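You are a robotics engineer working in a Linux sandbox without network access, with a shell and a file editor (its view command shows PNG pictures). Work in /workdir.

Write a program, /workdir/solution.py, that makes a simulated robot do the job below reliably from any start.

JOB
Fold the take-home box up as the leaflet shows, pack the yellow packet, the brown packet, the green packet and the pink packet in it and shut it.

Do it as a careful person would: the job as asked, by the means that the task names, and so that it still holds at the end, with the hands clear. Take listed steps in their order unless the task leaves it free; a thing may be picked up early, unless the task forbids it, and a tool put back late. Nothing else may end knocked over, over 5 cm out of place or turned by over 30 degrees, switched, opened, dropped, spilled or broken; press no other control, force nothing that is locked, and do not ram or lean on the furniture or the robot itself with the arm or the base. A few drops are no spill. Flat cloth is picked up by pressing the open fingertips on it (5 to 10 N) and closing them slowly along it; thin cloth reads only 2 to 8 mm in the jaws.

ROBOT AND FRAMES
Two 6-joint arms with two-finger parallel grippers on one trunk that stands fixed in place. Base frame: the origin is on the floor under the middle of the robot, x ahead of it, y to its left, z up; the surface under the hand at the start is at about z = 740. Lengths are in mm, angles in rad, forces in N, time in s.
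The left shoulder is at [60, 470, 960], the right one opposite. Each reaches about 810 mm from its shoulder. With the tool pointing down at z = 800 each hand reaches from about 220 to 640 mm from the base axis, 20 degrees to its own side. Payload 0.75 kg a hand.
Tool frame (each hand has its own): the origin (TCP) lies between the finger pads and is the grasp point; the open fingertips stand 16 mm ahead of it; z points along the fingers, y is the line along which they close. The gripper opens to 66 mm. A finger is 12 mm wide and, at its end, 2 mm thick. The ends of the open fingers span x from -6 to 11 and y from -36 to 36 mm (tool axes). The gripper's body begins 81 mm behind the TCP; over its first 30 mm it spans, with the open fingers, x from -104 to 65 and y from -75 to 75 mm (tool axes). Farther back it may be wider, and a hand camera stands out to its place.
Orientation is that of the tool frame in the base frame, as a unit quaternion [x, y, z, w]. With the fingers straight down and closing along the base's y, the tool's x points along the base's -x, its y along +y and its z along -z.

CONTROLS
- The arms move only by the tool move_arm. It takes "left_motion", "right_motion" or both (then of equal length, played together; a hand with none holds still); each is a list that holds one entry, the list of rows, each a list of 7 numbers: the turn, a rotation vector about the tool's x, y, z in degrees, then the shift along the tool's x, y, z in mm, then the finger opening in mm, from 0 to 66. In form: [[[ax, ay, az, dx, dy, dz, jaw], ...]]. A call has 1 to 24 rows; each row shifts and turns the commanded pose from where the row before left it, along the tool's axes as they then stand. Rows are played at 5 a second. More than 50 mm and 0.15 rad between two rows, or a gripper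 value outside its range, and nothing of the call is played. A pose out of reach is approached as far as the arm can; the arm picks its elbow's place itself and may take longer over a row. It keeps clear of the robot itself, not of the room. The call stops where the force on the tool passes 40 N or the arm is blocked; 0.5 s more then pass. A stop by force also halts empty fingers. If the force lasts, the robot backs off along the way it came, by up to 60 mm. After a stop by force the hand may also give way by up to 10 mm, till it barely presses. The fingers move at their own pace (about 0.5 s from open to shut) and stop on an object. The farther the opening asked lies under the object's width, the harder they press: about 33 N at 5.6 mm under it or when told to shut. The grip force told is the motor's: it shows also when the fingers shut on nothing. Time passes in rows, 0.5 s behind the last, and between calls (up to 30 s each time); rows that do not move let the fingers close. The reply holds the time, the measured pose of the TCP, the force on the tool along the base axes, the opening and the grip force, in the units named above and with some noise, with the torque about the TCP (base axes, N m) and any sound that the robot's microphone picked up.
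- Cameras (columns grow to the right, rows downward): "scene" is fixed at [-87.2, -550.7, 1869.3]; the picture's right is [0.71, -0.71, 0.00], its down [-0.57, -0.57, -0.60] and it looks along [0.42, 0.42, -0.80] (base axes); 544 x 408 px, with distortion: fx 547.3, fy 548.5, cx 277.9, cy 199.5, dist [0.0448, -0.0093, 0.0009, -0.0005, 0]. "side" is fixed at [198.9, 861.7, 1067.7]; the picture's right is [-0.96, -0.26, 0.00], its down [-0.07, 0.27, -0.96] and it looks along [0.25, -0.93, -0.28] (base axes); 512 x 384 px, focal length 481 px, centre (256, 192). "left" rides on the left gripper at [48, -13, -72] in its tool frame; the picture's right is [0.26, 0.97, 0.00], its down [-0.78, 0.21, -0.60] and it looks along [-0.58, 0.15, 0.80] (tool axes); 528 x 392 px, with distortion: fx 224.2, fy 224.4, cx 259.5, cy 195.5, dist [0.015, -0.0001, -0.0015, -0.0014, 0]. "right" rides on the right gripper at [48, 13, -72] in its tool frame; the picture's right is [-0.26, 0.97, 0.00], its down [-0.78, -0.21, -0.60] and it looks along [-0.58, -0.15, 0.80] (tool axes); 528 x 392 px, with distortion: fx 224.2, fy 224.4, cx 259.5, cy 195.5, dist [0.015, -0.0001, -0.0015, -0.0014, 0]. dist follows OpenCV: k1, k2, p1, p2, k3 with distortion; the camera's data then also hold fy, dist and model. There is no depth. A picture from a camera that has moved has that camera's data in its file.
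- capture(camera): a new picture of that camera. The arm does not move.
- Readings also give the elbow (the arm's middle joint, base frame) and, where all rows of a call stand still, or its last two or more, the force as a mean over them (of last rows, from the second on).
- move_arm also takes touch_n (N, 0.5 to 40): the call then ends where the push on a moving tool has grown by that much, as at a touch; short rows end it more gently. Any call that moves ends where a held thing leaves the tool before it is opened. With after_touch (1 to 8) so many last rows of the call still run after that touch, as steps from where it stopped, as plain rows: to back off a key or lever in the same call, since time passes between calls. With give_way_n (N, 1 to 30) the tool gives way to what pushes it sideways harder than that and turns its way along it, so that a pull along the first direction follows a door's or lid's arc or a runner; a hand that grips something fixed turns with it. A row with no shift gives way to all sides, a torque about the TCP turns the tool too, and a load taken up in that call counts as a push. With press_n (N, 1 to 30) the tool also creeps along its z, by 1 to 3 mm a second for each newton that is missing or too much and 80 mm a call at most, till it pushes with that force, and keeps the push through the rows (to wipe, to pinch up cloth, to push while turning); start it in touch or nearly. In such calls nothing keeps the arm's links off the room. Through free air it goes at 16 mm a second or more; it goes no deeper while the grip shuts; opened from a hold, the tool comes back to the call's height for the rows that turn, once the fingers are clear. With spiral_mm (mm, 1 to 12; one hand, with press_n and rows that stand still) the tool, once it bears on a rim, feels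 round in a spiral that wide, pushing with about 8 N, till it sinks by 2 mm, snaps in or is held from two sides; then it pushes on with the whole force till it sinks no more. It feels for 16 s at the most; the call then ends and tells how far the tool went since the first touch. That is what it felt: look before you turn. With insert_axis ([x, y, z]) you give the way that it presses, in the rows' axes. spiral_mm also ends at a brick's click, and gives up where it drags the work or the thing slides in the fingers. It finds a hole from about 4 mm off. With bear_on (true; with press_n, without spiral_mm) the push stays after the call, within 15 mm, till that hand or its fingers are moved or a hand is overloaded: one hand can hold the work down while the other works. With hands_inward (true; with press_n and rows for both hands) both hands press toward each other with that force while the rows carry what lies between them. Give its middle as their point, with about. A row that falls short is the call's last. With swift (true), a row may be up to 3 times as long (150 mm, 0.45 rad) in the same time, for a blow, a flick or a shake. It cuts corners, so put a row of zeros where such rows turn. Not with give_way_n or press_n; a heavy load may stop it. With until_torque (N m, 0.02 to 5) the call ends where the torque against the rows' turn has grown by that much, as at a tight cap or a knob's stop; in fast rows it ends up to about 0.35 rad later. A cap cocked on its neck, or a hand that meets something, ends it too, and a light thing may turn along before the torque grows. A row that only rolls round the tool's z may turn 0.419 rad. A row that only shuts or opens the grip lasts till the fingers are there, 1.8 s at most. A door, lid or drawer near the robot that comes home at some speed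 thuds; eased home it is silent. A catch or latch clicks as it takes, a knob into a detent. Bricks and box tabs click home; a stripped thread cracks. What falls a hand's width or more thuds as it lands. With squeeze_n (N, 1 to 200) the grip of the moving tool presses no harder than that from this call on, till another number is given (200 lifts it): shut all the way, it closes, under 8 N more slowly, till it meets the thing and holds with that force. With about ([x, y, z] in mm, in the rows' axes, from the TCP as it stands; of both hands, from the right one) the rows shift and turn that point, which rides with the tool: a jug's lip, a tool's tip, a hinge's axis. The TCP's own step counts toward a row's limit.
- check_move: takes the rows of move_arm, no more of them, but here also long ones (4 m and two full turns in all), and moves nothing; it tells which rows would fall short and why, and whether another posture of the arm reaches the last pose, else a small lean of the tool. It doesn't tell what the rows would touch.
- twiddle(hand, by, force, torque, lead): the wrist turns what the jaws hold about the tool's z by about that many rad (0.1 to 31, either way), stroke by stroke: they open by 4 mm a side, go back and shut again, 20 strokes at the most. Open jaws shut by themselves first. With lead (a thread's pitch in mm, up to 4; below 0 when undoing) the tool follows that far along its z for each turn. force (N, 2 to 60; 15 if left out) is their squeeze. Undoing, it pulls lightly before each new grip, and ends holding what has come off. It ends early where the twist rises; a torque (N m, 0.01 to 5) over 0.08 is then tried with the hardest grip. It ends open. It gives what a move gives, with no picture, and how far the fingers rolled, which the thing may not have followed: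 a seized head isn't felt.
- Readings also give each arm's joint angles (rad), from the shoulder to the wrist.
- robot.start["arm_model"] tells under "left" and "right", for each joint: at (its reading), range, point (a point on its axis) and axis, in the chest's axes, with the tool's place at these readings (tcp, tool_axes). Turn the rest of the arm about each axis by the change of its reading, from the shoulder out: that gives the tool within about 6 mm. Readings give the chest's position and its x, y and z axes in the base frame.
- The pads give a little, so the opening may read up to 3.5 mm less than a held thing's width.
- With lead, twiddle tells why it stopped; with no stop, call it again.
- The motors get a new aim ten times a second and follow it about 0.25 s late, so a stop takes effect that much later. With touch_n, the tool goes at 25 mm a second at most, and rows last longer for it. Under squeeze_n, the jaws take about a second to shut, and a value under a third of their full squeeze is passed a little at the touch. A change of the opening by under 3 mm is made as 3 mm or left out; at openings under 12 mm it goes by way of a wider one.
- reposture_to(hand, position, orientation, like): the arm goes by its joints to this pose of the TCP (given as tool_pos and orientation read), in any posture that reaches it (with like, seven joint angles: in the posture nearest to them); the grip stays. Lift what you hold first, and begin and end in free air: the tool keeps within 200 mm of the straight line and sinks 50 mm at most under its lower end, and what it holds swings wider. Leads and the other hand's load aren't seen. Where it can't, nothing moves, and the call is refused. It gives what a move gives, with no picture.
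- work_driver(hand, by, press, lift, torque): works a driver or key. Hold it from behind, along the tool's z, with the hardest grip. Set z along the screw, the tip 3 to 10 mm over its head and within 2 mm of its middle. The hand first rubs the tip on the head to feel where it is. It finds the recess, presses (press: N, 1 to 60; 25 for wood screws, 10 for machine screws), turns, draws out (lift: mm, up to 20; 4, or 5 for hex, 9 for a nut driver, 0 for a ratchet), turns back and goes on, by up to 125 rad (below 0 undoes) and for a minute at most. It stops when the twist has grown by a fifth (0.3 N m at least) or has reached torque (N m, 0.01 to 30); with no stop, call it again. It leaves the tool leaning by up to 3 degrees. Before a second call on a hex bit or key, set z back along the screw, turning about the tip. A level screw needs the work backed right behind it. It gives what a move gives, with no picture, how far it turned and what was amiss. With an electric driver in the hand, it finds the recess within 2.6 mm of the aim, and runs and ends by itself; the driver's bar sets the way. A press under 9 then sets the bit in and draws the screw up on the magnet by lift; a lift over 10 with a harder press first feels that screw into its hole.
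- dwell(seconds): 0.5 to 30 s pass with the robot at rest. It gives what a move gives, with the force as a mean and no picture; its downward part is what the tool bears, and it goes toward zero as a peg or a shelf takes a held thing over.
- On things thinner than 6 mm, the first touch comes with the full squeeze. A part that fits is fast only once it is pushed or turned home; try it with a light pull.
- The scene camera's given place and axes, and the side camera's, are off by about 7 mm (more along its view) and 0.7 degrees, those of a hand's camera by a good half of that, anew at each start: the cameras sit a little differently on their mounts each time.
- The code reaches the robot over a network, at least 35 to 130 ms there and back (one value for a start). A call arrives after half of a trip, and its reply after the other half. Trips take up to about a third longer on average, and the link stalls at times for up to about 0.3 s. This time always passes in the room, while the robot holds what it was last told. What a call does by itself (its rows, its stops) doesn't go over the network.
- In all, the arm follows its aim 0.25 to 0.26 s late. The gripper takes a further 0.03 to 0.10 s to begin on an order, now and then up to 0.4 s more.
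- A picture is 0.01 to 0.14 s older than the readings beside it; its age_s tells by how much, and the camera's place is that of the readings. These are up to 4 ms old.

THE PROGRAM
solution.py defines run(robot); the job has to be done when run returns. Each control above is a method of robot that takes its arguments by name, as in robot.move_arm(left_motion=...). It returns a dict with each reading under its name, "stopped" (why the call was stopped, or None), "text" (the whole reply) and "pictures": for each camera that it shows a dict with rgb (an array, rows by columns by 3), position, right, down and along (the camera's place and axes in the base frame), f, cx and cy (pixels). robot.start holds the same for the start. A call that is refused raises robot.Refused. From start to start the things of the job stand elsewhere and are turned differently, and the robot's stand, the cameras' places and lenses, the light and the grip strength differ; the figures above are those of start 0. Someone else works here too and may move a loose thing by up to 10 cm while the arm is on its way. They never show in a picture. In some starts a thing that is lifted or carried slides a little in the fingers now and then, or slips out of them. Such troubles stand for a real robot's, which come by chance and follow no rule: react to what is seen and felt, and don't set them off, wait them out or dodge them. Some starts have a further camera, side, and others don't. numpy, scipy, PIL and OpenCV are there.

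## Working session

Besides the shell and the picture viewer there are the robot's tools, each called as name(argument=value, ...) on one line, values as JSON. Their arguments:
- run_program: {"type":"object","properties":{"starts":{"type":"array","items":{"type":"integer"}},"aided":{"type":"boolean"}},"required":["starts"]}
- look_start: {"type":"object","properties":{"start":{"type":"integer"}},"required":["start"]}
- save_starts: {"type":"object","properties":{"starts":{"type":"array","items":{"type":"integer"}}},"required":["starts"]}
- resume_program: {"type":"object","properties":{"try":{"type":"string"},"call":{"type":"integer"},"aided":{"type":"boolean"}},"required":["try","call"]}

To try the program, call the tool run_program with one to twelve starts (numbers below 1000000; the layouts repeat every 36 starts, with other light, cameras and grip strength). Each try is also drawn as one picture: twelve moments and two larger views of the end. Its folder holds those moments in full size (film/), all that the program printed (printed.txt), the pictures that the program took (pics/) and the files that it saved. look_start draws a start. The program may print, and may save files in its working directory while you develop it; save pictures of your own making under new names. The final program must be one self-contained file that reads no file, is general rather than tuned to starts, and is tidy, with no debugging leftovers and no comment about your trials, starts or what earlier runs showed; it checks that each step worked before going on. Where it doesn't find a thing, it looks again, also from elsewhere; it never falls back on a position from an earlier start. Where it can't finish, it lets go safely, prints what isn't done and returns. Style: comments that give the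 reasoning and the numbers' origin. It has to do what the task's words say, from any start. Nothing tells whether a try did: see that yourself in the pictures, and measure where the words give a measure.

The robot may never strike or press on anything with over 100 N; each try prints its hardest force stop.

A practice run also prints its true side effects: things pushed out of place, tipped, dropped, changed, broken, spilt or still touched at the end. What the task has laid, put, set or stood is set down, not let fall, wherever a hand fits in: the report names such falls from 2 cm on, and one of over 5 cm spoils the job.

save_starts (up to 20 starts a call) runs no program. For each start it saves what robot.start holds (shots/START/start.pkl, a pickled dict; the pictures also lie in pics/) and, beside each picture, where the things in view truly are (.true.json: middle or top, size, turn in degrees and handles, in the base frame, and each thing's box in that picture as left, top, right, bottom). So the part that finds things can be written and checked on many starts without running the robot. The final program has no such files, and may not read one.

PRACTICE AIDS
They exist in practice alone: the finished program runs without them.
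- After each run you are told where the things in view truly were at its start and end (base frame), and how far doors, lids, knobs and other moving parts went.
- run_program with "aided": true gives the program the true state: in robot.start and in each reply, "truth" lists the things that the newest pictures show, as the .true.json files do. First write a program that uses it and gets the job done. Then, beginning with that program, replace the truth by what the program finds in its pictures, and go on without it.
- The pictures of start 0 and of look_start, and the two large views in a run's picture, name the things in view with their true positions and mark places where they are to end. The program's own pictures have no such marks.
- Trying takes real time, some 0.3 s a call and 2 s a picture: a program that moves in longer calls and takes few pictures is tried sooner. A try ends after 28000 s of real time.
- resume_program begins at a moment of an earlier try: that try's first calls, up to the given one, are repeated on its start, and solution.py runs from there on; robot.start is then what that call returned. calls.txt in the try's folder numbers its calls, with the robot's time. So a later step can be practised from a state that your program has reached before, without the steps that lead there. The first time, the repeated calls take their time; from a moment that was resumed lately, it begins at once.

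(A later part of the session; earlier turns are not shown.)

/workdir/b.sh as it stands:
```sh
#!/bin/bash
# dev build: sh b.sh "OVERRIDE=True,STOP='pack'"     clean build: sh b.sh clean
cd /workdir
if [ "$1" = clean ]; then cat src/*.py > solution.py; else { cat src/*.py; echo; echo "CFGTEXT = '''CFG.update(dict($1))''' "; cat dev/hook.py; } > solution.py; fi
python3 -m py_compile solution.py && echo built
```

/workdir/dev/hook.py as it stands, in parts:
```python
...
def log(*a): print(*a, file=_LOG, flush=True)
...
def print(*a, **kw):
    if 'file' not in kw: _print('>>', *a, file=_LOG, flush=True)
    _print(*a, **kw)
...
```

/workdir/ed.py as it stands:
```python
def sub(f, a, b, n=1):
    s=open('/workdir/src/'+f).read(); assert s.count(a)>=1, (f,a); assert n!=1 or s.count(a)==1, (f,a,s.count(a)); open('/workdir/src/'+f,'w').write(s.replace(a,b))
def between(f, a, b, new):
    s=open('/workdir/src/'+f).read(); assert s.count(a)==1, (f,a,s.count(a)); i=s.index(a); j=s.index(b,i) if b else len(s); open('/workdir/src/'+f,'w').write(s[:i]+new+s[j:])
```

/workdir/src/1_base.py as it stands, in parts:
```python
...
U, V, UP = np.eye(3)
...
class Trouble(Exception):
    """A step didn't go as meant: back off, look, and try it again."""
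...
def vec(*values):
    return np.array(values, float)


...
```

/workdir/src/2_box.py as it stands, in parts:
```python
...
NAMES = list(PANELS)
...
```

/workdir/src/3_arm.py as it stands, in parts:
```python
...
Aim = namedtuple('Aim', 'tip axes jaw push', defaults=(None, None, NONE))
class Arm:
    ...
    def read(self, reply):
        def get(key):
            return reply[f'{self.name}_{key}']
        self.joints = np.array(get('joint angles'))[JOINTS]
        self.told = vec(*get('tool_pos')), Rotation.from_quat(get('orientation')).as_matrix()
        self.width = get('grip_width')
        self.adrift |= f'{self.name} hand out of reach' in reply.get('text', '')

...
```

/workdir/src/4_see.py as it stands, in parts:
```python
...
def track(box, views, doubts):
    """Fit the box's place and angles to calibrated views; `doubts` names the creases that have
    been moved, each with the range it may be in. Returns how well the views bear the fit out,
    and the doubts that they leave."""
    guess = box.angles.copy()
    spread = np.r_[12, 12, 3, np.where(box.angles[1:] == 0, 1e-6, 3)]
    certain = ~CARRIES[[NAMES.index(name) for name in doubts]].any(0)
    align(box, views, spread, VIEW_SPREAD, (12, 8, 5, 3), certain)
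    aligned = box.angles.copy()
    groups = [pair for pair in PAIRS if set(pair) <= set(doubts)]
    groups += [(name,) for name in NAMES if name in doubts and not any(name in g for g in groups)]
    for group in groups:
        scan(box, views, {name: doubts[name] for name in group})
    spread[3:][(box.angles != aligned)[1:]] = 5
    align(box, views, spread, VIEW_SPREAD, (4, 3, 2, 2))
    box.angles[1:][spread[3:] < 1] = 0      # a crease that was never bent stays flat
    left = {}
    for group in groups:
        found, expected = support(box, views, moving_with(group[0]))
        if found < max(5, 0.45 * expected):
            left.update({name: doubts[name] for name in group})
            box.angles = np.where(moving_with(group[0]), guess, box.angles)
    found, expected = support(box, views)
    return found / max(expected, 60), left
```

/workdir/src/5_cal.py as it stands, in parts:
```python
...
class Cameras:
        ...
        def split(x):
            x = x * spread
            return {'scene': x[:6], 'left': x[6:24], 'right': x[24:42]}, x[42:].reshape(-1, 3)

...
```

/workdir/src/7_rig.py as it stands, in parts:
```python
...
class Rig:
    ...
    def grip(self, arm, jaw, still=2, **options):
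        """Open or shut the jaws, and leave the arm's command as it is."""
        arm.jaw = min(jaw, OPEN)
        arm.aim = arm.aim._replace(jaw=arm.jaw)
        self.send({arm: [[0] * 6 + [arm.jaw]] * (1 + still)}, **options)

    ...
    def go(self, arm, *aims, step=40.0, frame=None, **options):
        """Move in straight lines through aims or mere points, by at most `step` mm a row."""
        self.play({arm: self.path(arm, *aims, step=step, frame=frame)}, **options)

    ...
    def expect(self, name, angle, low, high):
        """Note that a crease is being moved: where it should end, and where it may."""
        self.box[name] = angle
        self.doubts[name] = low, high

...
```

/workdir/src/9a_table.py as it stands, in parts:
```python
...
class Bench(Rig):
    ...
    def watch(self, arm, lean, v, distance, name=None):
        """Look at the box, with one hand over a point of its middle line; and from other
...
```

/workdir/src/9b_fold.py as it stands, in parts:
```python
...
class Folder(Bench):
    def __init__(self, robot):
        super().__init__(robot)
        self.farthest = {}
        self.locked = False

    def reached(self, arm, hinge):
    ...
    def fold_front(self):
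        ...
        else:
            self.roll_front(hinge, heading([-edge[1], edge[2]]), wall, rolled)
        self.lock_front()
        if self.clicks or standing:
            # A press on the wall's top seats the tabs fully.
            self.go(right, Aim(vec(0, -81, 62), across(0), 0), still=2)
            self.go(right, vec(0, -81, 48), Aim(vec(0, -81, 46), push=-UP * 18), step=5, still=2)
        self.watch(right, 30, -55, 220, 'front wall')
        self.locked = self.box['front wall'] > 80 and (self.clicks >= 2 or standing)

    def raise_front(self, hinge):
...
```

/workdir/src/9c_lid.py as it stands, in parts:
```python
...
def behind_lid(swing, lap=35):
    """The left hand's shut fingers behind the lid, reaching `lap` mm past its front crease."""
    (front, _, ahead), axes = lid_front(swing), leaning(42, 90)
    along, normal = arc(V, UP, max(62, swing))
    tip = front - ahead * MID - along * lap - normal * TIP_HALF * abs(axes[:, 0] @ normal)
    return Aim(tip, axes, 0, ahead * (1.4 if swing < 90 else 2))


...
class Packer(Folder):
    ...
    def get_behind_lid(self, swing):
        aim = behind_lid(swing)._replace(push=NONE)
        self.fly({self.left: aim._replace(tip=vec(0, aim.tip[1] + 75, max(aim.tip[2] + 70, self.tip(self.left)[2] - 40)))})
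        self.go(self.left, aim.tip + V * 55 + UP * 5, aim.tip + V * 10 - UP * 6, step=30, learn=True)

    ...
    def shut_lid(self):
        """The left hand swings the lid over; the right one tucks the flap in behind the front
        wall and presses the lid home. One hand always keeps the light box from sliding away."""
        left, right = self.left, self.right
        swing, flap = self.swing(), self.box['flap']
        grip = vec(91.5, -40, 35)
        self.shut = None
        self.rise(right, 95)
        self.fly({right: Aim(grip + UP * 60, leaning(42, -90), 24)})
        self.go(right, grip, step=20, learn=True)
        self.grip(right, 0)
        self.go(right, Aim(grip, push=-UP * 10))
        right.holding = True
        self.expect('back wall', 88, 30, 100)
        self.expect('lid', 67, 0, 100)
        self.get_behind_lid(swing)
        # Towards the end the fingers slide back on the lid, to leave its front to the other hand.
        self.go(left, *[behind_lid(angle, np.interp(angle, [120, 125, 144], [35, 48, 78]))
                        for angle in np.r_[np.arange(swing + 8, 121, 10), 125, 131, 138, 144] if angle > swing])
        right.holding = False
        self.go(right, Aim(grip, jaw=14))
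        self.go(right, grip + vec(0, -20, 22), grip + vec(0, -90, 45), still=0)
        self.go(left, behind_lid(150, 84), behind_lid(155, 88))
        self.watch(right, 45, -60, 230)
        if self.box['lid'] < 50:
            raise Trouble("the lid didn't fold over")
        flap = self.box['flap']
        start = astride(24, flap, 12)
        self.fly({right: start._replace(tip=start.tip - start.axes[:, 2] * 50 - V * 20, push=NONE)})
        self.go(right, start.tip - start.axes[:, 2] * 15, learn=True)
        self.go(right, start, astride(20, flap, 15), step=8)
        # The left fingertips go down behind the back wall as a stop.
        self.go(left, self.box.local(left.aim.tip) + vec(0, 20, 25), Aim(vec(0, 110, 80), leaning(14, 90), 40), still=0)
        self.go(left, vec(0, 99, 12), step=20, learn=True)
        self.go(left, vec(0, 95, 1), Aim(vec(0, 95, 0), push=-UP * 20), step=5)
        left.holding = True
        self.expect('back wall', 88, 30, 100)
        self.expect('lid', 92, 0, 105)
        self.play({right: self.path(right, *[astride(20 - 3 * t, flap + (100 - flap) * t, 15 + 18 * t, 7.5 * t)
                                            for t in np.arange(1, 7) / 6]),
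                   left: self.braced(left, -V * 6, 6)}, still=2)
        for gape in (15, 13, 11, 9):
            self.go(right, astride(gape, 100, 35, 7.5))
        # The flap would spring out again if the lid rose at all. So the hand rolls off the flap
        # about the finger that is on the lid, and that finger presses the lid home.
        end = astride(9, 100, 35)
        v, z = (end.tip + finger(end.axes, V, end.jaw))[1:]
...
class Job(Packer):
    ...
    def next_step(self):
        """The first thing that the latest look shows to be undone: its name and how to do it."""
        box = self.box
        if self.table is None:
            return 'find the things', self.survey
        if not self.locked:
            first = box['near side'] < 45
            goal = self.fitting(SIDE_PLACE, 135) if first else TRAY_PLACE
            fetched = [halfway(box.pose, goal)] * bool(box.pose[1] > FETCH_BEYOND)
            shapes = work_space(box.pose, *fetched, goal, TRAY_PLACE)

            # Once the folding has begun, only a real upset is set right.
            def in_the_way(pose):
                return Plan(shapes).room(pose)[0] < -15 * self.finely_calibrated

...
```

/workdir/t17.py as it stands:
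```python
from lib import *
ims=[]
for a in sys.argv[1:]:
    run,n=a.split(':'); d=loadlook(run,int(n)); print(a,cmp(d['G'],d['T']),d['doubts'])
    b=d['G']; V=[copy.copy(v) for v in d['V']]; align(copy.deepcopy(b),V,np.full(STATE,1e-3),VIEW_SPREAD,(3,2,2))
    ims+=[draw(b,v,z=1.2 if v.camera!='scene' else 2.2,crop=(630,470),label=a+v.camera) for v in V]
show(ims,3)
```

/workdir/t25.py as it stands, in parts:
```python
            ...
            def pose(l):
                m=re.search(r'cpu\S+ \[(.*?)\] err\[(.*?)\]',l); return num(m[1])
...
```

```bash
cd /workdir && python3 t17.py 069_start23:560 069_start23:591 069_start23:653 | cut -c1-200; grep -h -A1 'shut_lid.*w14\|watch' runs/069_start*/log.txt | grep 'LOOK' | grep -E ' l=(6|7)[0-9]' | cut -c1-60; sed -n '/^def support/,/^def /p' src/4_see.py; sed -n '/^class View/,/^def support/p' src/4_see.py
```

```text
069_start23:560 ns=87? nfe=86? nbe=88 fs=89? ffe=85? fbe=87(90) fw=85(89) wt=97(81)* iw=98 bw=88(91) l=67(64) nwg=91 fwg=97 fl=58 {'back wall': (30, 100), 'lid': (0, 100)}
069_start23:591 ns=88? nfe=86? nbe=88 fs=87(90) ffe=85? fbe=87 fw=89 wt=95(82)* iw=96? bw=88 l=67 nwg=91 fwg=97 fl=50(58)* {'flap': (15, 80), 'back wall': (30, 100), 'lid': (0, 100)}
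069_start23:653 ns=89? nfe=86? nbe=89 fs=88? ffe=85? fbe=87 fw=89 wt=95(82)* iw=96 bw=84 l=73 nwg=91 fwg=97(92) fl=50(56) {'flap': (15, 80), 'back wall': (30, 100), 'lid': (0, 100)}
  LOOK 546 q=0.61 cpu12.5 [385.6 -79.1 0.9] err[8.6 0.9 0.3]
  LOOK 554 q=0.57 cpu12.7 [403.5 -78.1 1.4] err[6.5 -1.1 0.1
  LOOK 546 q=0.57 cpu10.5 [385.8 -73.5 -1.9] err[0.8 1.5 -0.
  LOOK 557 q=0.59 cpu14.6 [386.1 -79.0 -0.3] err[6.1 4.0 0.4
  LOOK 506 q=0.56 cpu13.6 [391.7 -77.2 0.5] err[-0.3 2.8 0.5
  LOOK 560 q=0.20 cpu59.1 [399.6 -69.3 -0.5] err[1.6 3.7 0.1
  LOOK 591 q=0.32 cpu68.5 [399.4 -77.4 -0.5] err[2.4 0.6 -0.
  LOOK 622 q=0.29 cpu51.8 [397.2 -80.3 -0.6] err[0.2 -0.3 -0
  LOOK 653 q=0.42 cpu74.1 [401.0 -88.1 0.5] err[1.0 -1.1 0.1
  LOOK 606 q=0.53 cpu53.6 [399.6 -77.6 0.1] err[5.6 2.4 0.7]
def support(box, views, chosen=None, reach=1.0):
    """How much of the expected edges the views do show, and how much they should."""
    found = expected = 0.0
    for view in views:
        edges = visible_edges(box, view, chosen)
        worth = edge_worth(edges)
        found += worth @ edge_offsets(view, edges, reach)[1]
        expected += worth.sum()
    return found, expected


def align(box, views, spread, view_spread, reaches, chosen=None):
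class View:
    """A picture without its lens distortion, and the place that it was taken from."""

    def __init__(self, camera, picture):
        self.camera = camera
        self.focal = vec(picture['f'], picture.get('fy', picture['f']))
        self.centre = vec(picture['cx'], picture['cy'])
        self.position = vec(*picture['position'])
        self.axes = squared([picture['right'], picture['down'], picture['along']])
        lens = np.eye(3)
        lens[:2] = np.c_[np.diag(self.focal), self.centre]
        rgb = cv2.undistort(np.ascontiguousarray(picture['rgb'], np.uint8), lens,
                            vec(*picture.get('dist', [0] * 5)))
        logs = np.log(cv2.GaussianBlur(rgb.astype(np.float32), (0, 0), 0.6) + 6)
        self.tone = logs @ np.float32([[1, -0.5, 1 / 3], [0, 1, 1 / 3], [-1, -0.5, 1 / 3]])
        self.clear = None
        # Until the card's own tone is known, that of the brighter part of the picture stands in.
        self.balance(np.float32([0.25, 0, np.percentile(self.tone[..., LIGHT], 92)]))

    def balance(self, white):
        """Take tones relative to `white`, and mark the robot: it is dark and has no colour."""
        self.white = white + getattr(self, 'white', 0)
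        self.tone = self.tone - np.float32(white)
        warm, green, light = self.tone.transpose(2, 0, 1)
        robot = (light < -0.7 - np.clip(8 * (warm + 0.03), 0, 0.4 + 0.8 * abs(warm))) & (abs(green) < 0.15)
        robot = cv2.morphologyEx(robot.astype(np.uint8), cv2.MORPH_OPEN, np.ones((4, 4)))
        self.clear = 1 - cv2.dilate(robot, np.ones((5, 5))).astype(np.float32)
        self.clear[:3] = self.clear[-3:] = self.clear[:, :3] = self.clear[:, -3:] = 0

    def pixels(self, points):
        rays = (points - self.position) @ self.axes
        return rays[..., :2] / np.maximum(rays[..., 2:], 1e-3) * self.focal + self.centre

    def move(self, shift, spin):
        self.position, self.axes = self.position + shift, rot(spin) @ self.axes


def sample(image, pixels):
    """The image's values at an array of pixels; zero outside it."""
    flat = np.clip(pixels, -9, 9999).reshape(-1, 2).astype(np.float32)
    padded = np.resize(flat, (len(flat) // 512 + 1, 512, 2))            # remap wants a picture
    values = cv2.remap(image, padded, None, cv2.INTER_LINEAR).reshape(-1, *image.shape[2:])
    return values[:len(flat)].reshape(pixels.shape[:-1] + image.shape[2:])


def dots(a, b):
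    return (a * b).sum(-1)


def units(rows):
    return rows / (np.linalg.norm(rows, axis=-1, keepdims=True) + 1e-9)


def hidden(points, eye, turns, shifts):
    """Which points have one of the box's panels between them and the eye."""
    eyes = np.einsum('pji,pj->pi', turns, eye - shifts)[:, None]
    local = (points - shifts[:, None]) @ turns
    above, eye_above = local[..., 2] - MID, eyes[..., 2] - MID
    share = above / np.where(above == eye_above, 1, above - eye_above)
    hit = (local + (eyes - local) * share[..., None])[..., :2]
    within = (hit @ FENCE_OUT < FENCE_AT + 0.5).all(-1)
    return (within & (above * eye_above < 0) & (abs(above) > CARD - 0.4)).any(0)


Edges = namedtuple('Edges', 'points panel pixels normal slope scale cut')


def visible_edges(box, view, chosen=None):
    """The box's edge marks that the view should show, each on the rim of the face that it sees.
    With each go the outward normal in the picture and the pixels that it moves per mm."""
    turns, shifts = box.frames()
    index = np.arange(len(MARK_AT)) if chosen is None else np.flatnonzero(chosen[MARK_PANEL])
    panel, cut = MARK_PANEL[index], MARK_CUT[index]
    points = np.einsum('mij,mj->mi', turns[panel], MARK_AT[index]) + shifts[panel]
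    out, inner = np.einsum('mij,mj->mi', turns[panel], MARK_OUT[index]), turns[panel, :, 2]
    along, sight = np.cross(inner, out), units(view.position - points)
    facing = dots(inner, sight)
    # A folded crease shows only where it is the box's outline: one of its panels turns its
    # outside to the camera and the other doesn't.
    parent = turns[PARENT[panel], :, 2]
    keep = cut | ((facing * dots(parent, sight) < 0) & (dots(inner, parent) < 0.85))
    round_side = units(np.cross(along, sight))
    round_side *= -np.sign(dots(round_side, inner + parent))[:, None]
    side = np.where(cut[:, None], inner * np.sign(facing)[:, None], round_side)
    points = points + MID * side
    out = np.where(cut[:, None], out, round_side)
    pixels = view.pixels(points)
    keep &= sample(view.clear, pixels) > 0.99
    keep[keep] = ~hidden(points[keep], view.position, turns, shifts)
    points, pixels = points[keep], pixels[keep]
    steps = view.pixels(points[:, None] + np.eye(3) * 0.1) - pixels[:, None]
    tangent = np.einsum('mik,mi->mk', steps, along[keep]) * 10
    normal = units(tangent[:, ::-1] * [1, -1])
    slope = np.einsum('mik,mk->mi', steps, normal) * 10
    flip = np.where(dots(slope, out[keep]) < 0, -1, 1)[:, None]
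    return Edges(points, panel[keep], pixels, normal * flip, slope * flip,
                 np.linalg.norm(tangent, axis=1), cut[keep])


def edge_profiles(view, edges, reach):
    """Offsets along each mark's normal, and at each the strength of a step off the card and how
    far that is to be believed (0 to 1)."""
    offsets = np.arange(-reach - 2.5, reach + 2.6, 0.5)
    line = edges.pixels[:, None] + offsets[:, None] * edges.normal[:, None]
    tangent = edges.normal[:, None, ::-1] * [1, -1] * np.clip(2 * edges.scale, 1, 4)[:, None, None]
    tone = sum(sample(view.tone, line + k * tangent) for k in (-1, 0, 1)) / 3
    inside, step = tone[:, :-10], tone[:, 3:-7] - tone[:, 7:-3]
    # What lies beyond the card is nearly always warmer (wood) or darker (the cut, a shadow).
    weight = np.where(step * [-1, 1, 1] > 0, np.float32([1.5, 1.5, 1]), np.float32([0.5, 1.5, 0.35]))
    strength = np.linalg.norm(step * weight, axis=-1)
    # Card in shadow is lit by the table, and so is warmer.
    tint = np.maximum(inside[..., WARM] + 0.35 * np.minimum(inside[..., LIGHT], 0), 0)
    card = 1 / (1 + (tint / 0.22) ** 4 + (inside[..., GREEN] / 0.15) ** 4)
    clear = sample(view.clear, line)
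    belief = strength ** 2 / (strength ** 2 + 0.13 ** 2) * (0.2 + 0.8 * card) * clear[:, 5:-5]
    return offsets[5:-5], strength, belief


def edge_offsets(view, edges, reach):
    """For each mark the offset in pixels to the likeliest edge, and the belief in it."""
    offsets, strength, belief = edge_profiles(view, edges, reach + 0.5)
    left, middle, right = strength[:, :-2], strength[:, 1:-1], strength[:, 2:]
    peaks = np.where((middle >= left) & (middle > right), belief[:, 1:-1], 0)
    best = np.arange(len(peaks)), (peaks * np.exp(-0.5 * (offsets[1:-1] / reach) ** 2)).argmax(1)
    bend = np.minimum(left[best] - 2 * middle[best] + right[best], -1e-6)
    return offsets[1:-1][best[1]] + np.clip(0.25 * (left[best] - right[best]) / bend, -0.3, 0.3), peaks[best]


def edge_worth(edges):
    """Marks that crowd within a few pixels of each other count as one."""
    return np.clip(edges.scale * MARK_SPACING / 4, 0, 1)


def support(box, views, chosen=None, reach=1.0):
```

View /workdir/v/m.png

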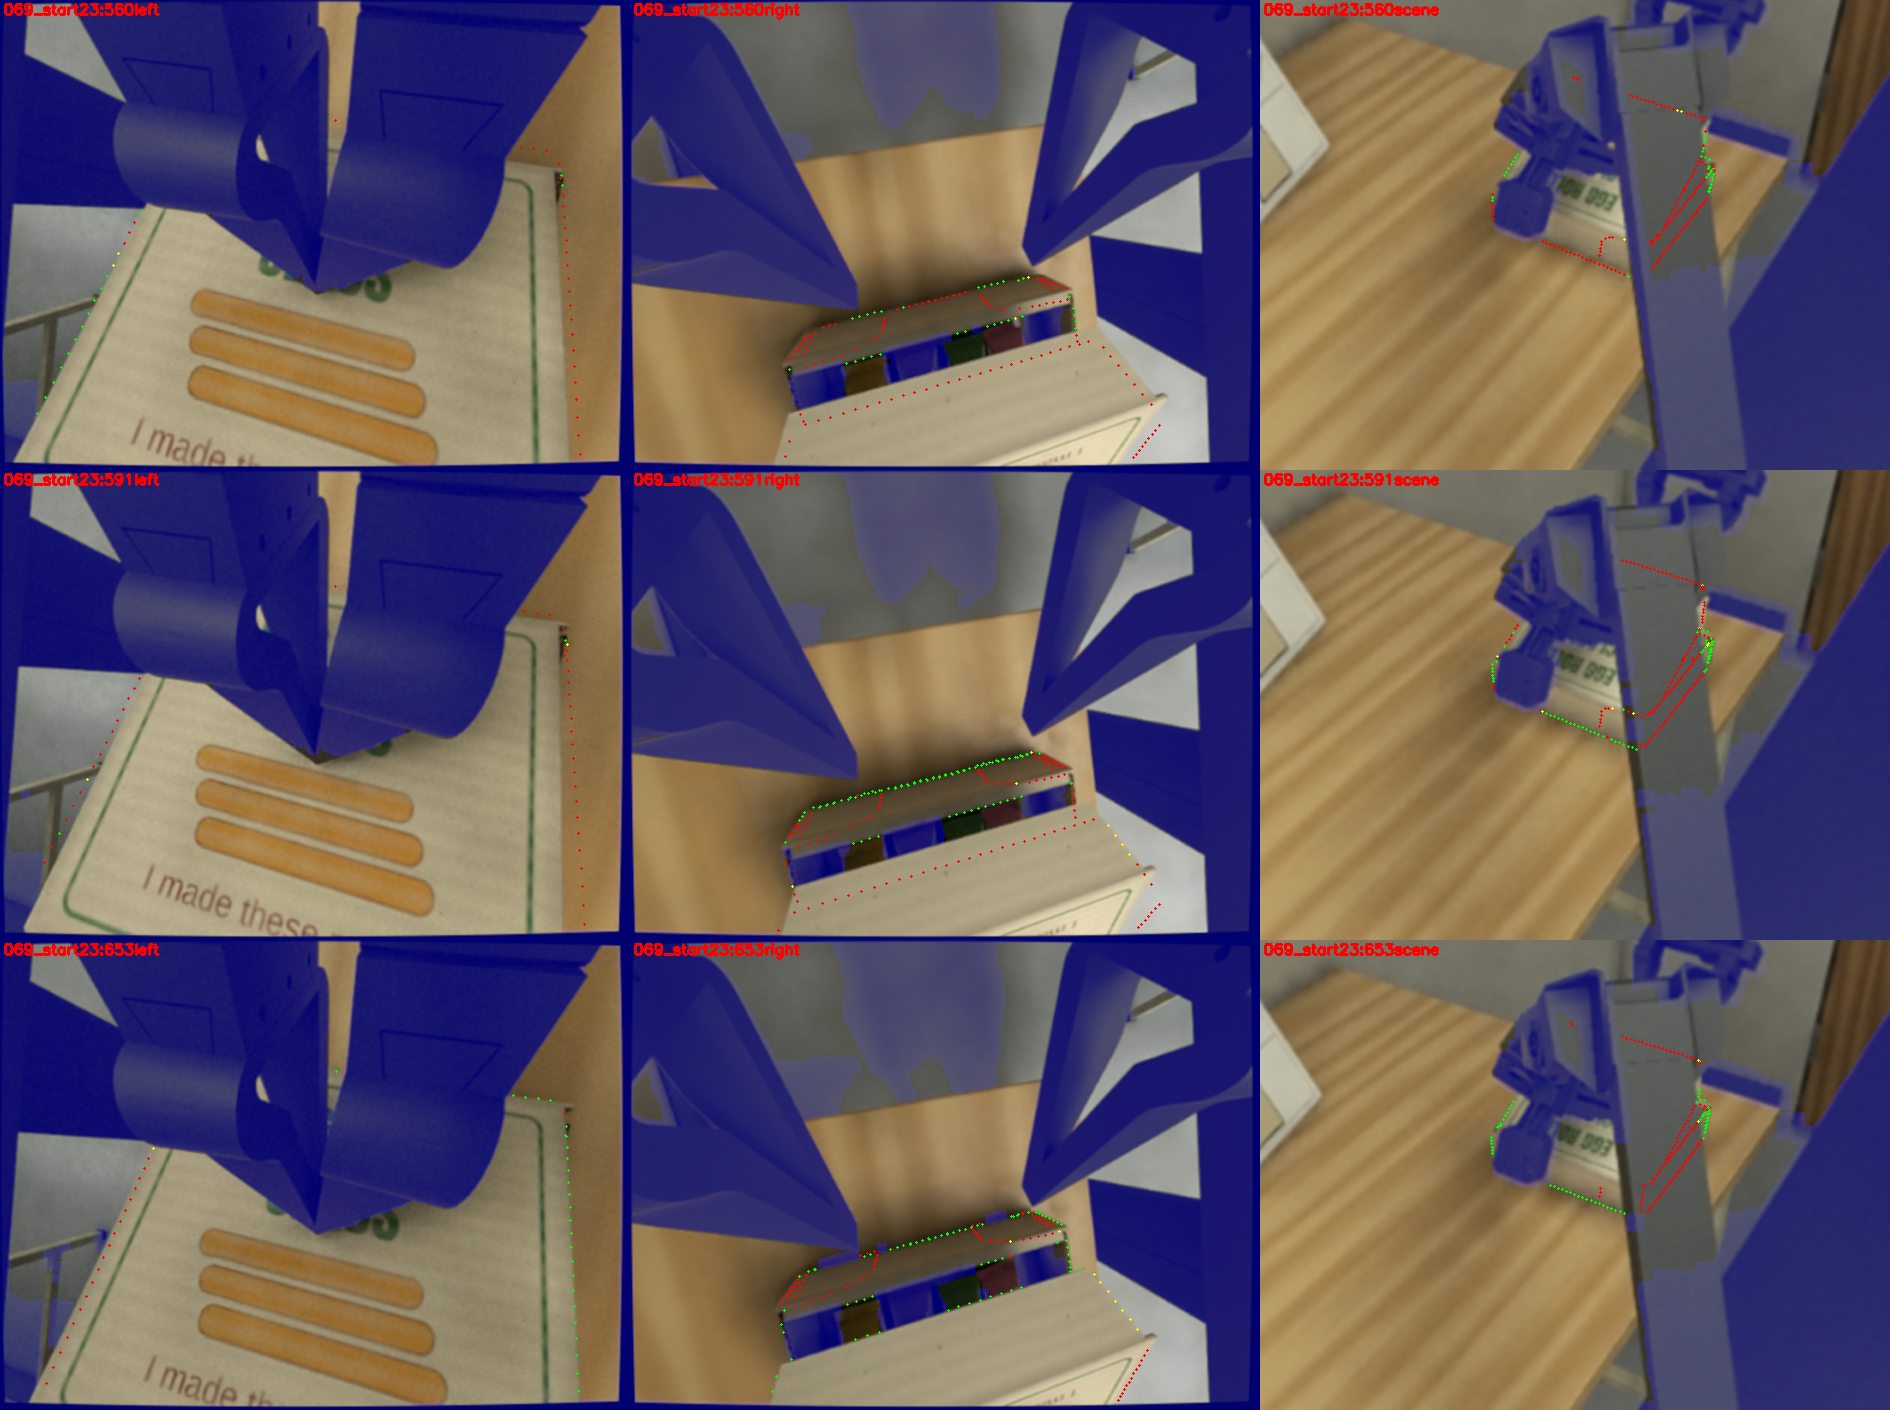

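```bash
cd /workdir && python3 - <<'E'
import glob,re
for d in sorted(glob.glob('runs/06[479]_start*')):
    L=open(d+'/log.txt').read().split('\n'); on=False; T=None; out=[]; k=0; ang={}
    for l in L:
        m=re.search(r'T\[(\S+) (\S+) (\S+)\]',l)
        if m: T=[int(x) for x in m.groups()]
        if 'LOOK' not in l: ang.update({a:int(b) for a,b in re.findall(r'\b(bw|l|fl)=(-?\d+)',l)})
        if l.startswith('STEP'):
            if on: print(d[5:].ljust(12),' '.join(out)); 
            on='shut the lid' in l; T0=T; out=[]; k=0
        elif on and 'LOOK' in l: out.append('LOOK'+re.search(r'q=\S+',l)[0]+re.search(r'err\[.*?\]',l)[0][3:]+' '.join(re.findall(r'\b(?:bw|l|fl)=\S+',l))+'|')
        elif on and 'shut_lid' in l:
            k+=1
            if k in (4,5,6,7,8,9,11): out.append(f"{T[1]-T0[1]}"+(f"/{ang['bw']}+{ang['l']}" if k in(5,8,11) else ''))
E
grep -E 'shut_lid|behind|watch' runs/069_start23/log.txt | awk '$1>546 && $1<560' | cut -c1-170
```

```text
064_start10  0 0/91+52 0 0 0/91+64 LOOKq=0.51[1.9 -0.8 0.8]bw=92 l=63 fl=60| 0 0/91+68
064_start12  0 -1/91+54 -1 -1 -1/91+64 LOOKq=0.62[6.5 4.4 0.3]bw=92 l=63 fl=54| 0 0/91+69
064_start13  1 0/91+54 0 0 0/91+65 LOOKq=0.45[-0.2 -2.2 0.1]bw=88(91) l=67 fl=58| 0 0/90+70
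064_start4   -1 -1/91+53 -1 -1 -1/91+64 LOOKq=0.42[4.4 2.6 0.3]bw=88(91) l=67 fl=59| -1 -1/91+69
064_start5   0 0/91+54 0 0 0/91+65 LOOKq=0.51[-0.2 1.1 0.4]bw=91 l=69(66) fl=53| 0 0/91+70
067_start11  0 0/91+51 0 0 0/91+62 LOOKq=0.59[2.0 1.8 0.0]bw=92 l=61 fl=53| 0 0/90+69
067_start16  -1 -1/91+51 -1 -1 -1/91+62 LOOKq=0.67[-0.8 2.1 0.6]bw=92 l=62 fl=54| -1 -1/90+68
067_start18  1 0/91+54 0 0 1/91+65 LOOKq=0.54[2.0 -0.1 0.3]bw=98(91)* l=56(65)* fl=55| 1 1/91+69
067_start19  0 0/91+56 0 0 0/91+67 LOOKq=0.44[-3.3 -2.2 1.8]bw=92 l=69 fl=52| 0 0/91+72
067_start2   -1 -1/91+52 -1 -1 -1/91+64 LOOKq=0.65[0.6 -3.8 -0.3]bw=93 l=62 fl=58(55)| -1 -1/90+69
067_start3   0 0/91+51 0 0 0/91+62 LOOKq=0.50[7.4 6.2 0.6]bw=93(91) l=62 fl=53| 0 0/90+69
067_start9   0 0/91+53 0 0 0/91+64 LOOKq=0.60[-4.7 -3.6 -0.2]bw=94(91) l=60(64) fl=57| 0 0/90+69
069_start14  0 0/91+53 0 0 0/91+64 LOOKq=0.61[8.6 0.9 0.3]bw=88(91) l=67(64) fl=57| 0 0/91+70
069_start15  0 0/91+53 0 0 0/91+63 LOOKq=0.57[6.5 -1.1 0.1]bw=91 l=64 fl=57| 0 0/91+69
069_start17  0 0/91+52 0 0 0/91+63 LOOKq=0.57[0.8 1.5 -0.2]bw=93(91) l=60(63) fl=55| 0 0/91+68
069_start21  0 0/91+53 0 0 0/91+63 LOOKq=0.59[6.1 4.0 0.4]bw=92 l=61 fl=57| 0 1/91+69
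069_start22  1 0/91+53 0 0 1/91+65 LOOKq=0.56[-0.3 2.8 0.5]bw=92 l=64 fl=52| 1 1/91+69
069_start23  0 0/91+53 0 0 0/91+64 LOOKq=0.20[1.6 3.7 0.1]bw=88(91) l=67(64) fl=58| LOOKq=0.57[1.2 1.1 -0.2]bw=95(49)* l=78(38)* fl=59|
069_start23  0 -1/83+65 -1 -1 -1/88+69 LOOKq=0.32[2.4 0.6 -0.2]bw=88 l=67 fl=50(58)*| LOOKq=0.62[-0.4 -0.2 0.0]bw=87(50)* l=91(41)* fl=58|
069_start23  0 0/82+66 -1 -1 0/86+73 LOOKq=0.29[0.2 -0.3 -0.3]bw=88 l=67(73) fl=50(56)| LOOKq=0.63[0.1 -0.4 -0.0]bw=74? l=99? fl=60(56)|
069_start23  0 -5/73+61 -5 -5 -5/84+72 LOOKq=0.42[1.0 -1.1 0.1]bw=84 l=73 fl=50(56)| -5 -5/85+75
069_start24  -1 -1/91+51 -1 -1 -1/91+62 LOOKq=0.47[7.1 -1.6 -0.6]bw=99(91)* l=54(63)* fl=58| -1 -1/90+68
069_start25  0 0/91+54 0 0 0/91+64 LOOKq=0.53[5.6 2.4 0.7]bw=91 l=65 fl=57| 0 0/91+69
   547  894 shut_lid:2116        R[93 -38 97]d[1 2 2]F[-3 -2 2]w24 T[399 -73 -0] ns=90 nfe=90 fs=90 ffe=90 fbe=85 fw=89 wt=81 iw=98 bw=40 fl=58 
   548  896 shut_lid:2117        R[90 -39 35]d[-1 1 0]F[-4 -2 2]w24 T[399 -73 -0] ns=90 nfe=90 fs=90 ffe=90 fbe=85 fw=89 wt=81 iw=98 bw=40 fl=58 
   549  897 shut_lid:2118        R[91 -39 36]d[-0 1 1]F[-3 -2 2]w2 T[398 -73 -1] ns=90 nfe=90 fs=90 ffe=90 fbe=85 fw=89 wt=81 iw=98 bw=39 fl=58 
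   550  898 shut_lid:2119        R[91 -38 36]d[-0 2 1]F[6 4 14]w2 T[398 -73 -1] ns=90 nfe=90 fs=90 ffe=90 fbe=85 fw=89 wt=81 iw=98 bw=39 fl=58 
   551  900 get_behind_lid:2044  R[91 -38 35]d[-1 2 0]F[5 4 14]w2 T[398 -73 -1] ns=90 nfe=90 fs=90 ffe=90 fbe=85 fw=89 wt=81 iw=98 bw=39 fl=58 
   552  902 get_behind_lid:2045  L[-1 232 107]d[-1 -1 2]F[-3 2 2]w0 R[91 -38 35]d[-0 2 0]F[4 4 13]w2 T[398 -73 -0] fs=90 ffe=90 fbe=85 fw=89 wt=81 iw=98 bw=39 l=6 nwg=90 
   553  905 shut_lid:2125        L[-1 17 98]d[-1 -2 1]F[1 -1 4]w0 R[91 -39 35]d[-1 1 -0]F[4 3 14]w2 T[398 -73 -0] fs=90 ffe=90 fw=89 wt=81 iw=98 bw=91 l=53 nwg=90 fwg=96 
   554  906 shut_lid:2128        L[-1 17 96]d[-1 -2 -1]F[0 -1 3]w0 R[90 -39 33]d[-2 1 -2]F[0 0 -3]w14 T[398 -73 -1] fs=90 ffe=90 fw=89 wt=81 iw=98 bw=91 l=53 nwg=90 fwg=9
   555  907 shut_lid:2129        L[-1 17 96]d[-1 -2 -1]F[1 -0 3]w0 R[89 -128 76]d[-2 2 -4]F[5 2 -3]w14 T[398 -73 -1] nbe=90 ffe=90 fbe=90 fw=89 wt=81 bw=91 l=53 nwg=90 fw
   556  908 shut_lid:2130        L[-0 18 81]d[-0 -2 1]F[1 -1 3]w0 R[88 -128 77]d[-3 2 -3]F[3 2 -3]w14 T[398 -73 -0] ns=90 nbe=90 ffe=90 fbe=90 wt=81 bw=91 l=64 nwg=90 fwg
   557  910 watch:1364           L[-0 18 81]d[-0 -2 1]F[0 -1 2]w0 R[-0 -142 105]d[-0 -0 -2]F[3 1 -2]w66 T[398 -73 -1] nbe=90 fbe=90 fw=89 wt=81 iw=98 bw=91 l=64 nwg=90 fw
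```

```bash
cd /workdir && python3 lg.py 069_start23 560 668 | grep -v PACKET | awk '($1>=561 && $1<=564) || ($1>=640)' | grep -v LOOK | cut -c1-150
```

```text
>> Trouble when trying to shut the lid: the box doesn't show clearly
561 t942 withdraw:2264 L[0 20 80]d[0 1 1]F[1 1 -2]w0 R[-2 -142 109]d[-2 0 2]F[1 0 -2]w66 T[398 -75 -0]  
562 t943 withdraw:2266 L[2 52 117]d[2 -1 1]F[3 -3 -2]w0 T[399 -77 -1] nbe=88 fbe=88 bw=72 l=49 
563 t944 withdraw:2264 R[0 -142 108]d[0 0 1]F[-4 0 1]w66   
564 t945 withdraw:2266 R[-2 -177 140]d[-2 0 -2]F[4 2 -2]w66 T[399 -77 -0]  
STEP call 568 t948 see whether the lid is shut 
STEP call 577 t970 shut the lid 
>> Trouble when trying to shut the lid: the box doesn't show clearly
STEP call 599 t1032 see whether the lid is shut 
STEP call 608 t1057 shut the lid 
>> Trouble when trying to shut the lid: the box doesn't show clearly
STEP call 630 t1120 see whether the lid is shut 
STEP call 639 t1139 shut the lid 
640 t1149 shut_lid:2116 R[90 -33 98]d[-2 7 3]F[-3 -3 1]w24 T[398 -82 0] fbe=87 
641 t1151 shut_lid:2117 R[90 -39 36]d[-2 1 1]F[-4 -2 3]w24 T[398 -82 -1]  
642 t1152 shut_lid:2118 R[91 -39 35]d[-1 1 0]F[-3 -1 3]w2 T[397 -82 -1]  
643 t1153 shut_lid:2119 R[92 -39 36]d[0 1 1]F[2 3 16]w2   
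644 t1155 get_behind_lid:2044  T[397 -82 0]  
645 t1157 get_behind_lid:2045 L[2 78 169]d[2 1 3]F[-4 4 0]w0 T[397 -82 -0] bw=58 l=48 
646 t1159 shut_lid:2125 L[1 10 135]d[1 -9 39]F[-1 1 15]w0 R[94 -43 35]d[2 -3 0]F[2 0 17]w2 T[399 -87 0] fbe=96 bw=73 l=61 fwg=93 
647 t1160 shut_lid:2128 L[-2 19 96]d[-2 0 -1]F[1 -1 2]w0 R[91 -42 33]d[-1 -2 -2]F[0 0 -1]w14  bw=81 l=64 
648 t1162 shut_lid:2129 R[90 -129 76]d[-1 1 -4]F[4 2 -3]w14  fbe=94 
649 t1163 shut_lid:2130 L[0 20 80]d[0 1 0]F[0 0 3]w0 T[400 -87 0] ns=91 fbe=89 bw=84 l=72 
650 t1164 watch:1364 R[0 -142 104]d[0 0 -2]F[5 1 -3]w66   
654 t1199 shut_lid:2136 L[-4 29 73]d[-1 3 -6]F[1 0 2]w0 R[-6 -101 155]d[3 -2 1]F[4 2 -1]w29  l=75 
655 t1200 shut_lid:2137 R[-2 -73 122]d[1 -1 1]F[-3 -4 1]w29   
656 t1202 shut_lid:2138 R[0 -73 94]d[0 -1 -1]F[0 0 2]w29 T[400 -87 1]  
657 t1204 shut_lid:2140 L[-1 110 79]d[-1 0 -1]F[-4 5 -1]w40 T[399 -87 0]  
658 t1206 shut_lid:2141 L[-2 98 12]d[-2 -1 0]F[-4 4 2]w40   
659 t1207 shut_lid:2142 L[1 97 3]d[1 2 3]F[4 -3 27]w40   
660 t1210 shut_lid:2146 L[1 97 3]d[1 2 3]F[1 6 27]w40 R[-3 -56 80]d[-3 5 1]F[-1 -5 2]w30 T[399 -85 1] bw=86 l=80 fl=97 
661 t1211 shut_lid:2150 R[-3 -57 75]d[-3 5 1]F[-1 -5 3]w30 T[400 -85 1]  
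662 t1212 shut_lid:2150 R[-3 -58 70]d[-3 4 1]F[1 -4 3]w30  l=83 
663 t1213 shut_lid:2150 R[-3 -58 65]d[-3 4 2]F[0 -5 3]w33 T[399 -85 1] l=85 fl=94 
664 t1214 shut_lid:2150 R[-2 -58 60]d[-2 4 2]F[-1 -6 4]w34 T[400 -85 1] l=87 
665 t1216 shut_lid:2159 L[1 97 3]d[1 2 3]F[5 -4 26]w40 R[-1 -63 62]d[-1 2 0]F[-4 -3 0]w33 T[399 -85 1] fl=90 
666 t1217 shut_lid:2161 R[-1 -64 42]d[-1 0 -2]F[-1 -2 6]w33  l=95 fl=84 
667 t1221 shut_lid:2162    
668 t1222 shut_lid:2163 R[0 -64 99]d[0 0 -1]F[-1 0 -2]w33   
STEP call 668 t1222 see whether the lid is shut 
```

```bash
cd /workdir && sed -n '/^class Box/,$p' src/2_box.py; sed -n '/^def align/,/^def track/p' src/4_see.py
```

```text
class Box(Place):
    """Where the box lies, and the angle of each crease (0 is flat, 90 is as in the shut box)."""

    def __init__(self, x, y, yaw):
        super().__init__(x, y, yaw)
        self.angles = np.zeros(len(NAMES))

    def __getitem__(self, name):
        return self.angles[NAMES.index(name)]

    def __setitem__(self, name, angle):
        self.angles[NAMES.index(name)] = angle

    def frames(self):
        """For each panel the rotation and shift that take it from the flat blank to the room."""
        turns = Rotation.from_rotvec(HINGE * np.radians(self.angles)[:, None]).as_matrix()
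        shifts = CREASE - np.einsum('pij,pj->pi', turns, CREASE)
        turns[0], shifts[0] = self.axes, self.origin
        for k, parent in list(enumerate(PARENT))[1:]:
            turns[k], shifts[k] = turns[parent] @ turns[k], turns[parent] @ shifts[k] + shifts[parent]
        return turns, shifts

    def outlines(self):
        return [np.c_[panel.outline, np.full(len(panel.outline), MID)] @ axes.T + shift
                for panel, axes, shift in zip(PANELS.values(), *self.frames())]


def fences():
    """Each panel's outline as eight half planes: a point is within if point @ out < at."""
    outs, ats = np.zeros((len(NAMES), 2, 8)), np.ones((len(NAMES), 1, 8))
    for k, panel in enumerate(PANELS.values()):
        for i, (a, b) in enumerate(zip(panel.outline, np.roll(panel.outline, -1, axis=0))):
            outs[k, :, i] = outward(a, b, panel)
            ats[k, 0, i] = a @ outs[k, :, i]
    return outs, ats


def outward(a, b, panel):
    out = unit([b[1] - a[1], a[0] - b[0]])
    return out * np.sign(out @ (a - panel.outline.mean(0)))


def edge_marks():
    """Points along the cut edges and creases: place, outward way, panel, and whether it is cut."""
    marks = []

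    def add(a, b, out, panel, cut):
        length = norm(b - a)
        count = max(1, round((length - 4) / MARK_SPACING))
        for k in range(count):
            point = a + (b - a) * (2 + (k + 0.5) / count * (length - 4)) / length
            marks.append((vec(*point, MID), vec(*out, 0), NAMES.index(panel), cut))

    for name, panel in PANELS.items():
        for a, b in panel.cuts:
            add(a, b, outward(a, b, panel), name, True)
        if panel.parent:
            root = [p for p in panel.outline if abs((p - panel.crease[:2]) @ panel.out[:2]) < 0.1]
            add(root[0], root[-1], -panel.out[:2], name, False)
    for a, b, way in SLOTS:
        add(vec(*a), vec(*b), (0, way), 'base', True)
    return [np.array(column) for column in zip(*marks)]


MARK_AT, MARK_OUT, MARK_PANEL, MARK_CUT = edge_marks()
FENCE_OUT, FENCE_AT = fences()
def align(box, views, spread, view_spread, reaches, chosen=None):
    """Move the box, its creases and the views until the edges fit (damped Gauss-Newton, with the
    search along the normals repeated over shrinking reaches). The spreads say how far each may
    be off. Returns the information matrix of the pictures alone."""
    spread = np.r_[spread, np.tile(np.repeat(view_spread, 3), len(views))]
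    prior, moved = np.diag(1 / spread ** 2), np.zeros(len(spread))
    for reach in reaches:
        turns, shifts = box.frames()
        hinges = np.einsum('pij,pj->pi', turns, HINGE)[1:]
        pivots = (np.einsum('pij,pj->pi', turns, CREASE) + shifts)[1:]
        slopes, offsets, weights = [], [], []
        for k, view in enumerate(views):
            edges = visible_edges(box, view, chosen)
            offset, belief = edge_offsets(view, edges, reach)
            slope, g = np.zeros((len(offset), len(spread))), edges.slope
            slope[:, :2] = g[:, :2]
            slope[:, 2] = np.radians(np.cross(edges.points - box.origin, g)[:, 2])
            lever = np.cross(edges.points[:, None] - pivots, g[:, None])
            slope[:, 3:STATE] = np.radians(dots(lever, hinges)) * CARRIES[1:, edges.panel].T
            slope[:, STATE + 6 * k:][:, :6] = -np.c_[g, np.cross(edges.points - view.position, g)]
            slopes.append(slope)
            offsets.append(offset)
            weights.append(belief ** 2 * edge_worth(edges))
        slope, offset, weight = map(np.concatenate, (slopes, offsets, weights))
        step = np.zeros(len(spread))
        for noise in np.maximum(reach * vec(0.6, 0.4, 0.3, 0.25), 0.7):
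            # Neighbouring marks share their errors, so that about four count as one.
            trust = 0.25 * weight / noise ** 2 / (1 + ((offset - slope @ step) / noise) ** 2) ** 2
            information = slope.T @ (trust[:, None] * slope)
            step = np.linalg.solve(information + prior, slope.T @ (trust * offset) - prior @ moved)
        moved += step
        box.pose += step[:3]
        box.angles[1:] += step[3:STATE]
        for view, change in zip(views, step[STATE:].reshape(-1, 6)):
            view.move(change[:3], change[3:])
    return information


def outline_contrast(view, inner, outer):
    """A coarse measure of fit: the table beside the card is warmer than it, by about 0.37."""
    a, b = view.pixels(inner), view.pixels(outer)
    warm = cv2.GaussianBlur(view.tone[..., WARM], (0, 0), 1.0)
    step = np.clip(sample(warm, b) - sample(warm, a), -0.2, 0.33) - 0.08
    return (step * sample(view.clear, a) * sample(view.clear, b)).sum(-1)


def outline_pairs(box, view, gap):
    """Points that far inside and outside the edges that the view would show against the table."""
    everything = copy.copy(view)
    everything.clear = np.ones_like(view.clear)
    edges = visible_edges(box, everything)
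    sight = units(edges.points - view.position)
    outward = units(edges.slope - sight * dots(edges.slope, sight)[:, None]) * gap
    beyond = edges.points + outward
    beyond = view.position + (beyond - view.position) * ((TABLE - 9 - view.position[2]) / (beyond - view.position)[:, 2:])
    free = ~hidden(beyond, view.position, *box.frames())
    return (edges.points - outward)[free][::3], (edges.points + outward)[free][::3]


def search_place(box, view, reach, yaw_reach):
    """Try the box all over a part of the table; leave it at the best place and tell the score."""
    inner, outer = (box.local(points) for points in outline_pairs(box, view, 8.0))
    grid = np.array([(x, y, 0) for x in np.arange(-reach, reach + 1, 9.0)
                     for y in np.arange(-reach, reach + 1, 9.0)])[:, None]
    best = -np.inf, box.pose
    for yaw in box.pose[2] + np.arange(-yaw_reach, yaw_reach + 1, 3.0):
        place = Place(*box.pose[:2], yaw)
        scores = outline_contrast(view, place.world(inner) + grid, place.world(outer) + grid)
        if scores.max() > best[0]:
            best = scores.max(), place.pose + grid[scores.argmax(), 0]
    box.pose = best[1]
    return best[0]


def search_turn(box, view, reach):
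    """Turn a view whose bearing is up to `reach` degrees off, till it sees the box in its place."""
    inner, outer = (points - view.position for points in outline_pairs(box, view, 6.0))
    steps = np.arange(-reach, reach + 0.1, 1.0)
    spins = np.radians([(a, b, c) for a in steps for b in steps for c in steps[::3]]) @ view.axes.T
    turns = Rotation.from_rotvec(spins).as_matrix()
    scores = outline_contrast(view, inner @ turns + view.position, outer @ turns + view.position)
    view.move(NONE, spins[scores.argmax()])


def card_tone(box, view):
    """The tone of the flat blank where it is well lit, or None if too little of it shows."""
    pixels = view.pixels(box.world([(u, v, CARD) for u in range(-75, 76, 15) for v in range(-160, 290, 15)]))
    tones = sample(view.tone, pixels)[sample(view.clear, pixels) > 0.99]
    if len(tones) < 30:
        return None
    return np.median(tones[tones[:, LIGHT] >= np.median(tones[:, LIGHT])], axis=0)


# Creases whose angles are searched together, as the one's panel hides in the other's error.
PAIRS = [('front wall', 'inner wall'), ('back wall', 'lid')]


def moving_with(name):
    """The panels that tell a crease's angle. Ears are left out: they are searched on their own."""
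    return CARRIES[NAMES.index(name)] & np.array([n == name or not n.endswith('ear') for n in NAMES])


def scan(box, views, ranges):
    """Try creases at all angles of their ranges, and leave them as the views bear out best."""
    own, guess = moving_with(next(iter(ranges))), box.angles.copy()
    step = 2.5 * len(ranges)            # mm at the panel's far edge

    def score(angles):
        for name, angle in zip(ranges, angles):
            box[name] = angle
        if 'inner wall' in ranges:      # the narrow wall top can't be told apart; it goes along
            box['wall top'] = box['inner wall']
        found, expected = support(box, views, own, 0.6 * step)
        return found - 0.35 * expected - 0.01 * norm(box.angles - guess)

    def choices(name):
        parts = np.array(NAMES)[moving_with(name)]
        lever = sum(PANELS[n].length for n in parts if n == name or not n.endswith('wing'))
        lever *= 2 if name == 'inner wall' else 1
        return np.arange(ranges[name][0], ranges[name][1] + 1, np.degrees(step / lever))

    score(max(itertools.product(*map(choices, ranges)), key=score))


def track(box, views, doubts):
```

```bash
cd /workdir && python3 - <<'E'
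from ed import sub, between
sub('2_box.py', """    def __init__(self, x, y, yaw):
        super().__init__(x, y, yaw)
        self.angles = np.zeros(len(NAMES))
""", """    def __init__(self, x, y, yaw):
        super().__init__(x, y, yaw)
        self.angles = np.zeros(len(NAMES))
        self.locked = False         # whether the front's tabs are in their slots
""")
sub('2_box.py', """    def frames(self):
        \"\"\"For each panel the rotation""", """    def lock(self):
        self.locked = True
        for name, angle in LOCKED.items():
            self[name] = angle

    def frames(self):
        \"\"\"For each panel the rotation""")
sub('2_box.py', """class Box(Place):""", """# The angles at which the locked front holds these creases; its top doesn't fold quite square.
LOCKED = {'near side': 90, 'far side': 90, 'near front ear': 89.5, 'far front ear': 89.5,
          'front wall': 89.5, 'wall top': 84, 'inner wall': 95}


class Box(Place):""")
sub('4_see.py', """    spread = np.r_[12, 12, 3, np.where(box.angles[1:] == 0, 1e-6, 3)]
""", """    firm = (guess == 0) | np.isin(NAMES, list(LOCKED)) & box.locked     # never bent, or held fast
    spread = np.r_[12, 12, 3, np.where(firm[1:], 1e-6, 3)]
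""")
sub('4_see.py', """    box.angles[1:][spread[3:] < 1] = 0      # a crease that was never bent stays flat
""", """    box.angles[1:] = np.where(spread[3:] < 1, guess[1:], box.angles[1:])
""")
sub('9b_fold.py', """        self.farthest = {}
        self.locked = False
""", """        self.farthest = {}          # how far each short flap has been bent
""")
sub('9b_fold.py', """        self.locked = self.box['front wall'] > 80 and (self.clicks >= 2 or standing)
""", """        if self.box['front wall'] > 80 and (self.clicks >= 2 or standing):
            self.box.lock()
""")
sub('9c_lid.py', "        if not self.locked:\n", "        if not box.locked:\n")
sub('9c_lid.py', """        self.grip(right, 0)
        self.go(right, Aim(grip, push=-UP * 10))
        right.holding = True
        self.expect('back wall', 88, 30, 100)
        self.expect('lid', 67, 0, 100)
        self.get_behind_lid(swing)
""", """        self.grip(right, 0)
        if right.width < 0.5:
            raise Trouble("the far side isn't between the fingers")
        self.go(right, Aim(grip, push=-UP * 10))
        right.holding, held_at = True, right.pose()[0]
        self.shut = None
        self.expect('back wall', 88, 30, 100)
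        self.expect('lid', 92, 0, 105)
        self.get_behind_lid(swing)
""")
sub('9c_lid.py', """        grip = vec(91.5, -40, 35)
        self.shut = None
""", """        grip = vec(91.5, -40, 35)
""")
sub('9c_lid.py', """        right.holding = False
        self.go(right, Aim(grip, jaw=14))
        self.go(right, grip + vec(0, -20, 22), grip + vec(0, -90, 45), still=0)
        self.go(left, behind_lid(150, 84), behind_lid(155, 88))
        self.watch(right, 45, -60, 230)
        if self.box['lid'] < 50:
            raise Trouble("the lid didn't fold over")
        flap = self.box['flap']
""", """        right.holding = False
        self.box.pose[:2] += (right.pose()[0] - held_at)[:2]      # the hands now hide the box
        self.go(right, Aim(grip, jaw=14))
        self.go(right, grip + vec(0, -20, 22), grip + vec(0, -105, 55), still=0)
        self.go(left, behind_lid(150, 84), behind_lid(155, 88))
""")
sub('9c_lid.py', """        left.holding = True
        self.expect('back wall', 88, 30, 100)
        self.expect('lid', 92, 0, 105)
""", """        left.holding = True
""")
E
grep -n 'locked' src/*.py | cut -c1-110; sed -n '/^class Place/,/^def /p' src/1_base.py; sh b.sh "MAX=8"
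```

```text
src/2_box.py:67:# The angles at which the locked front holds these creases; its top doesn't fold quite square.
src/2_box.py:78:        self.locked = False         # whether the front's tabs are in their slots
src/2_box.py:87:        self.locked = True
src/4_see.py:284:    firm = (guess == 0) | np.isin(NAMES, list(LOCKED)) & box.locked     # never bent, or held
src/9c_lid.py:230:        if not box.locked:
class Place:
    """A frame that lies on the table: x, y and the turn about the vertical."""

    def __init__(self, x, y, yaw):
        self.pose = vec(x, y, yaw)

    @property
    def axes(self):
        return turn(UP, self.pose[2])

    @property
    def origin(self):
        return vec(self.pose[0], self.pose[1], TABLE)

    def world(self, points):
        return np.asarray(points, float) @ self.axes.T + self.origin

    def local(self, points):
        return (points - self.origin) @ self.axes
built
```

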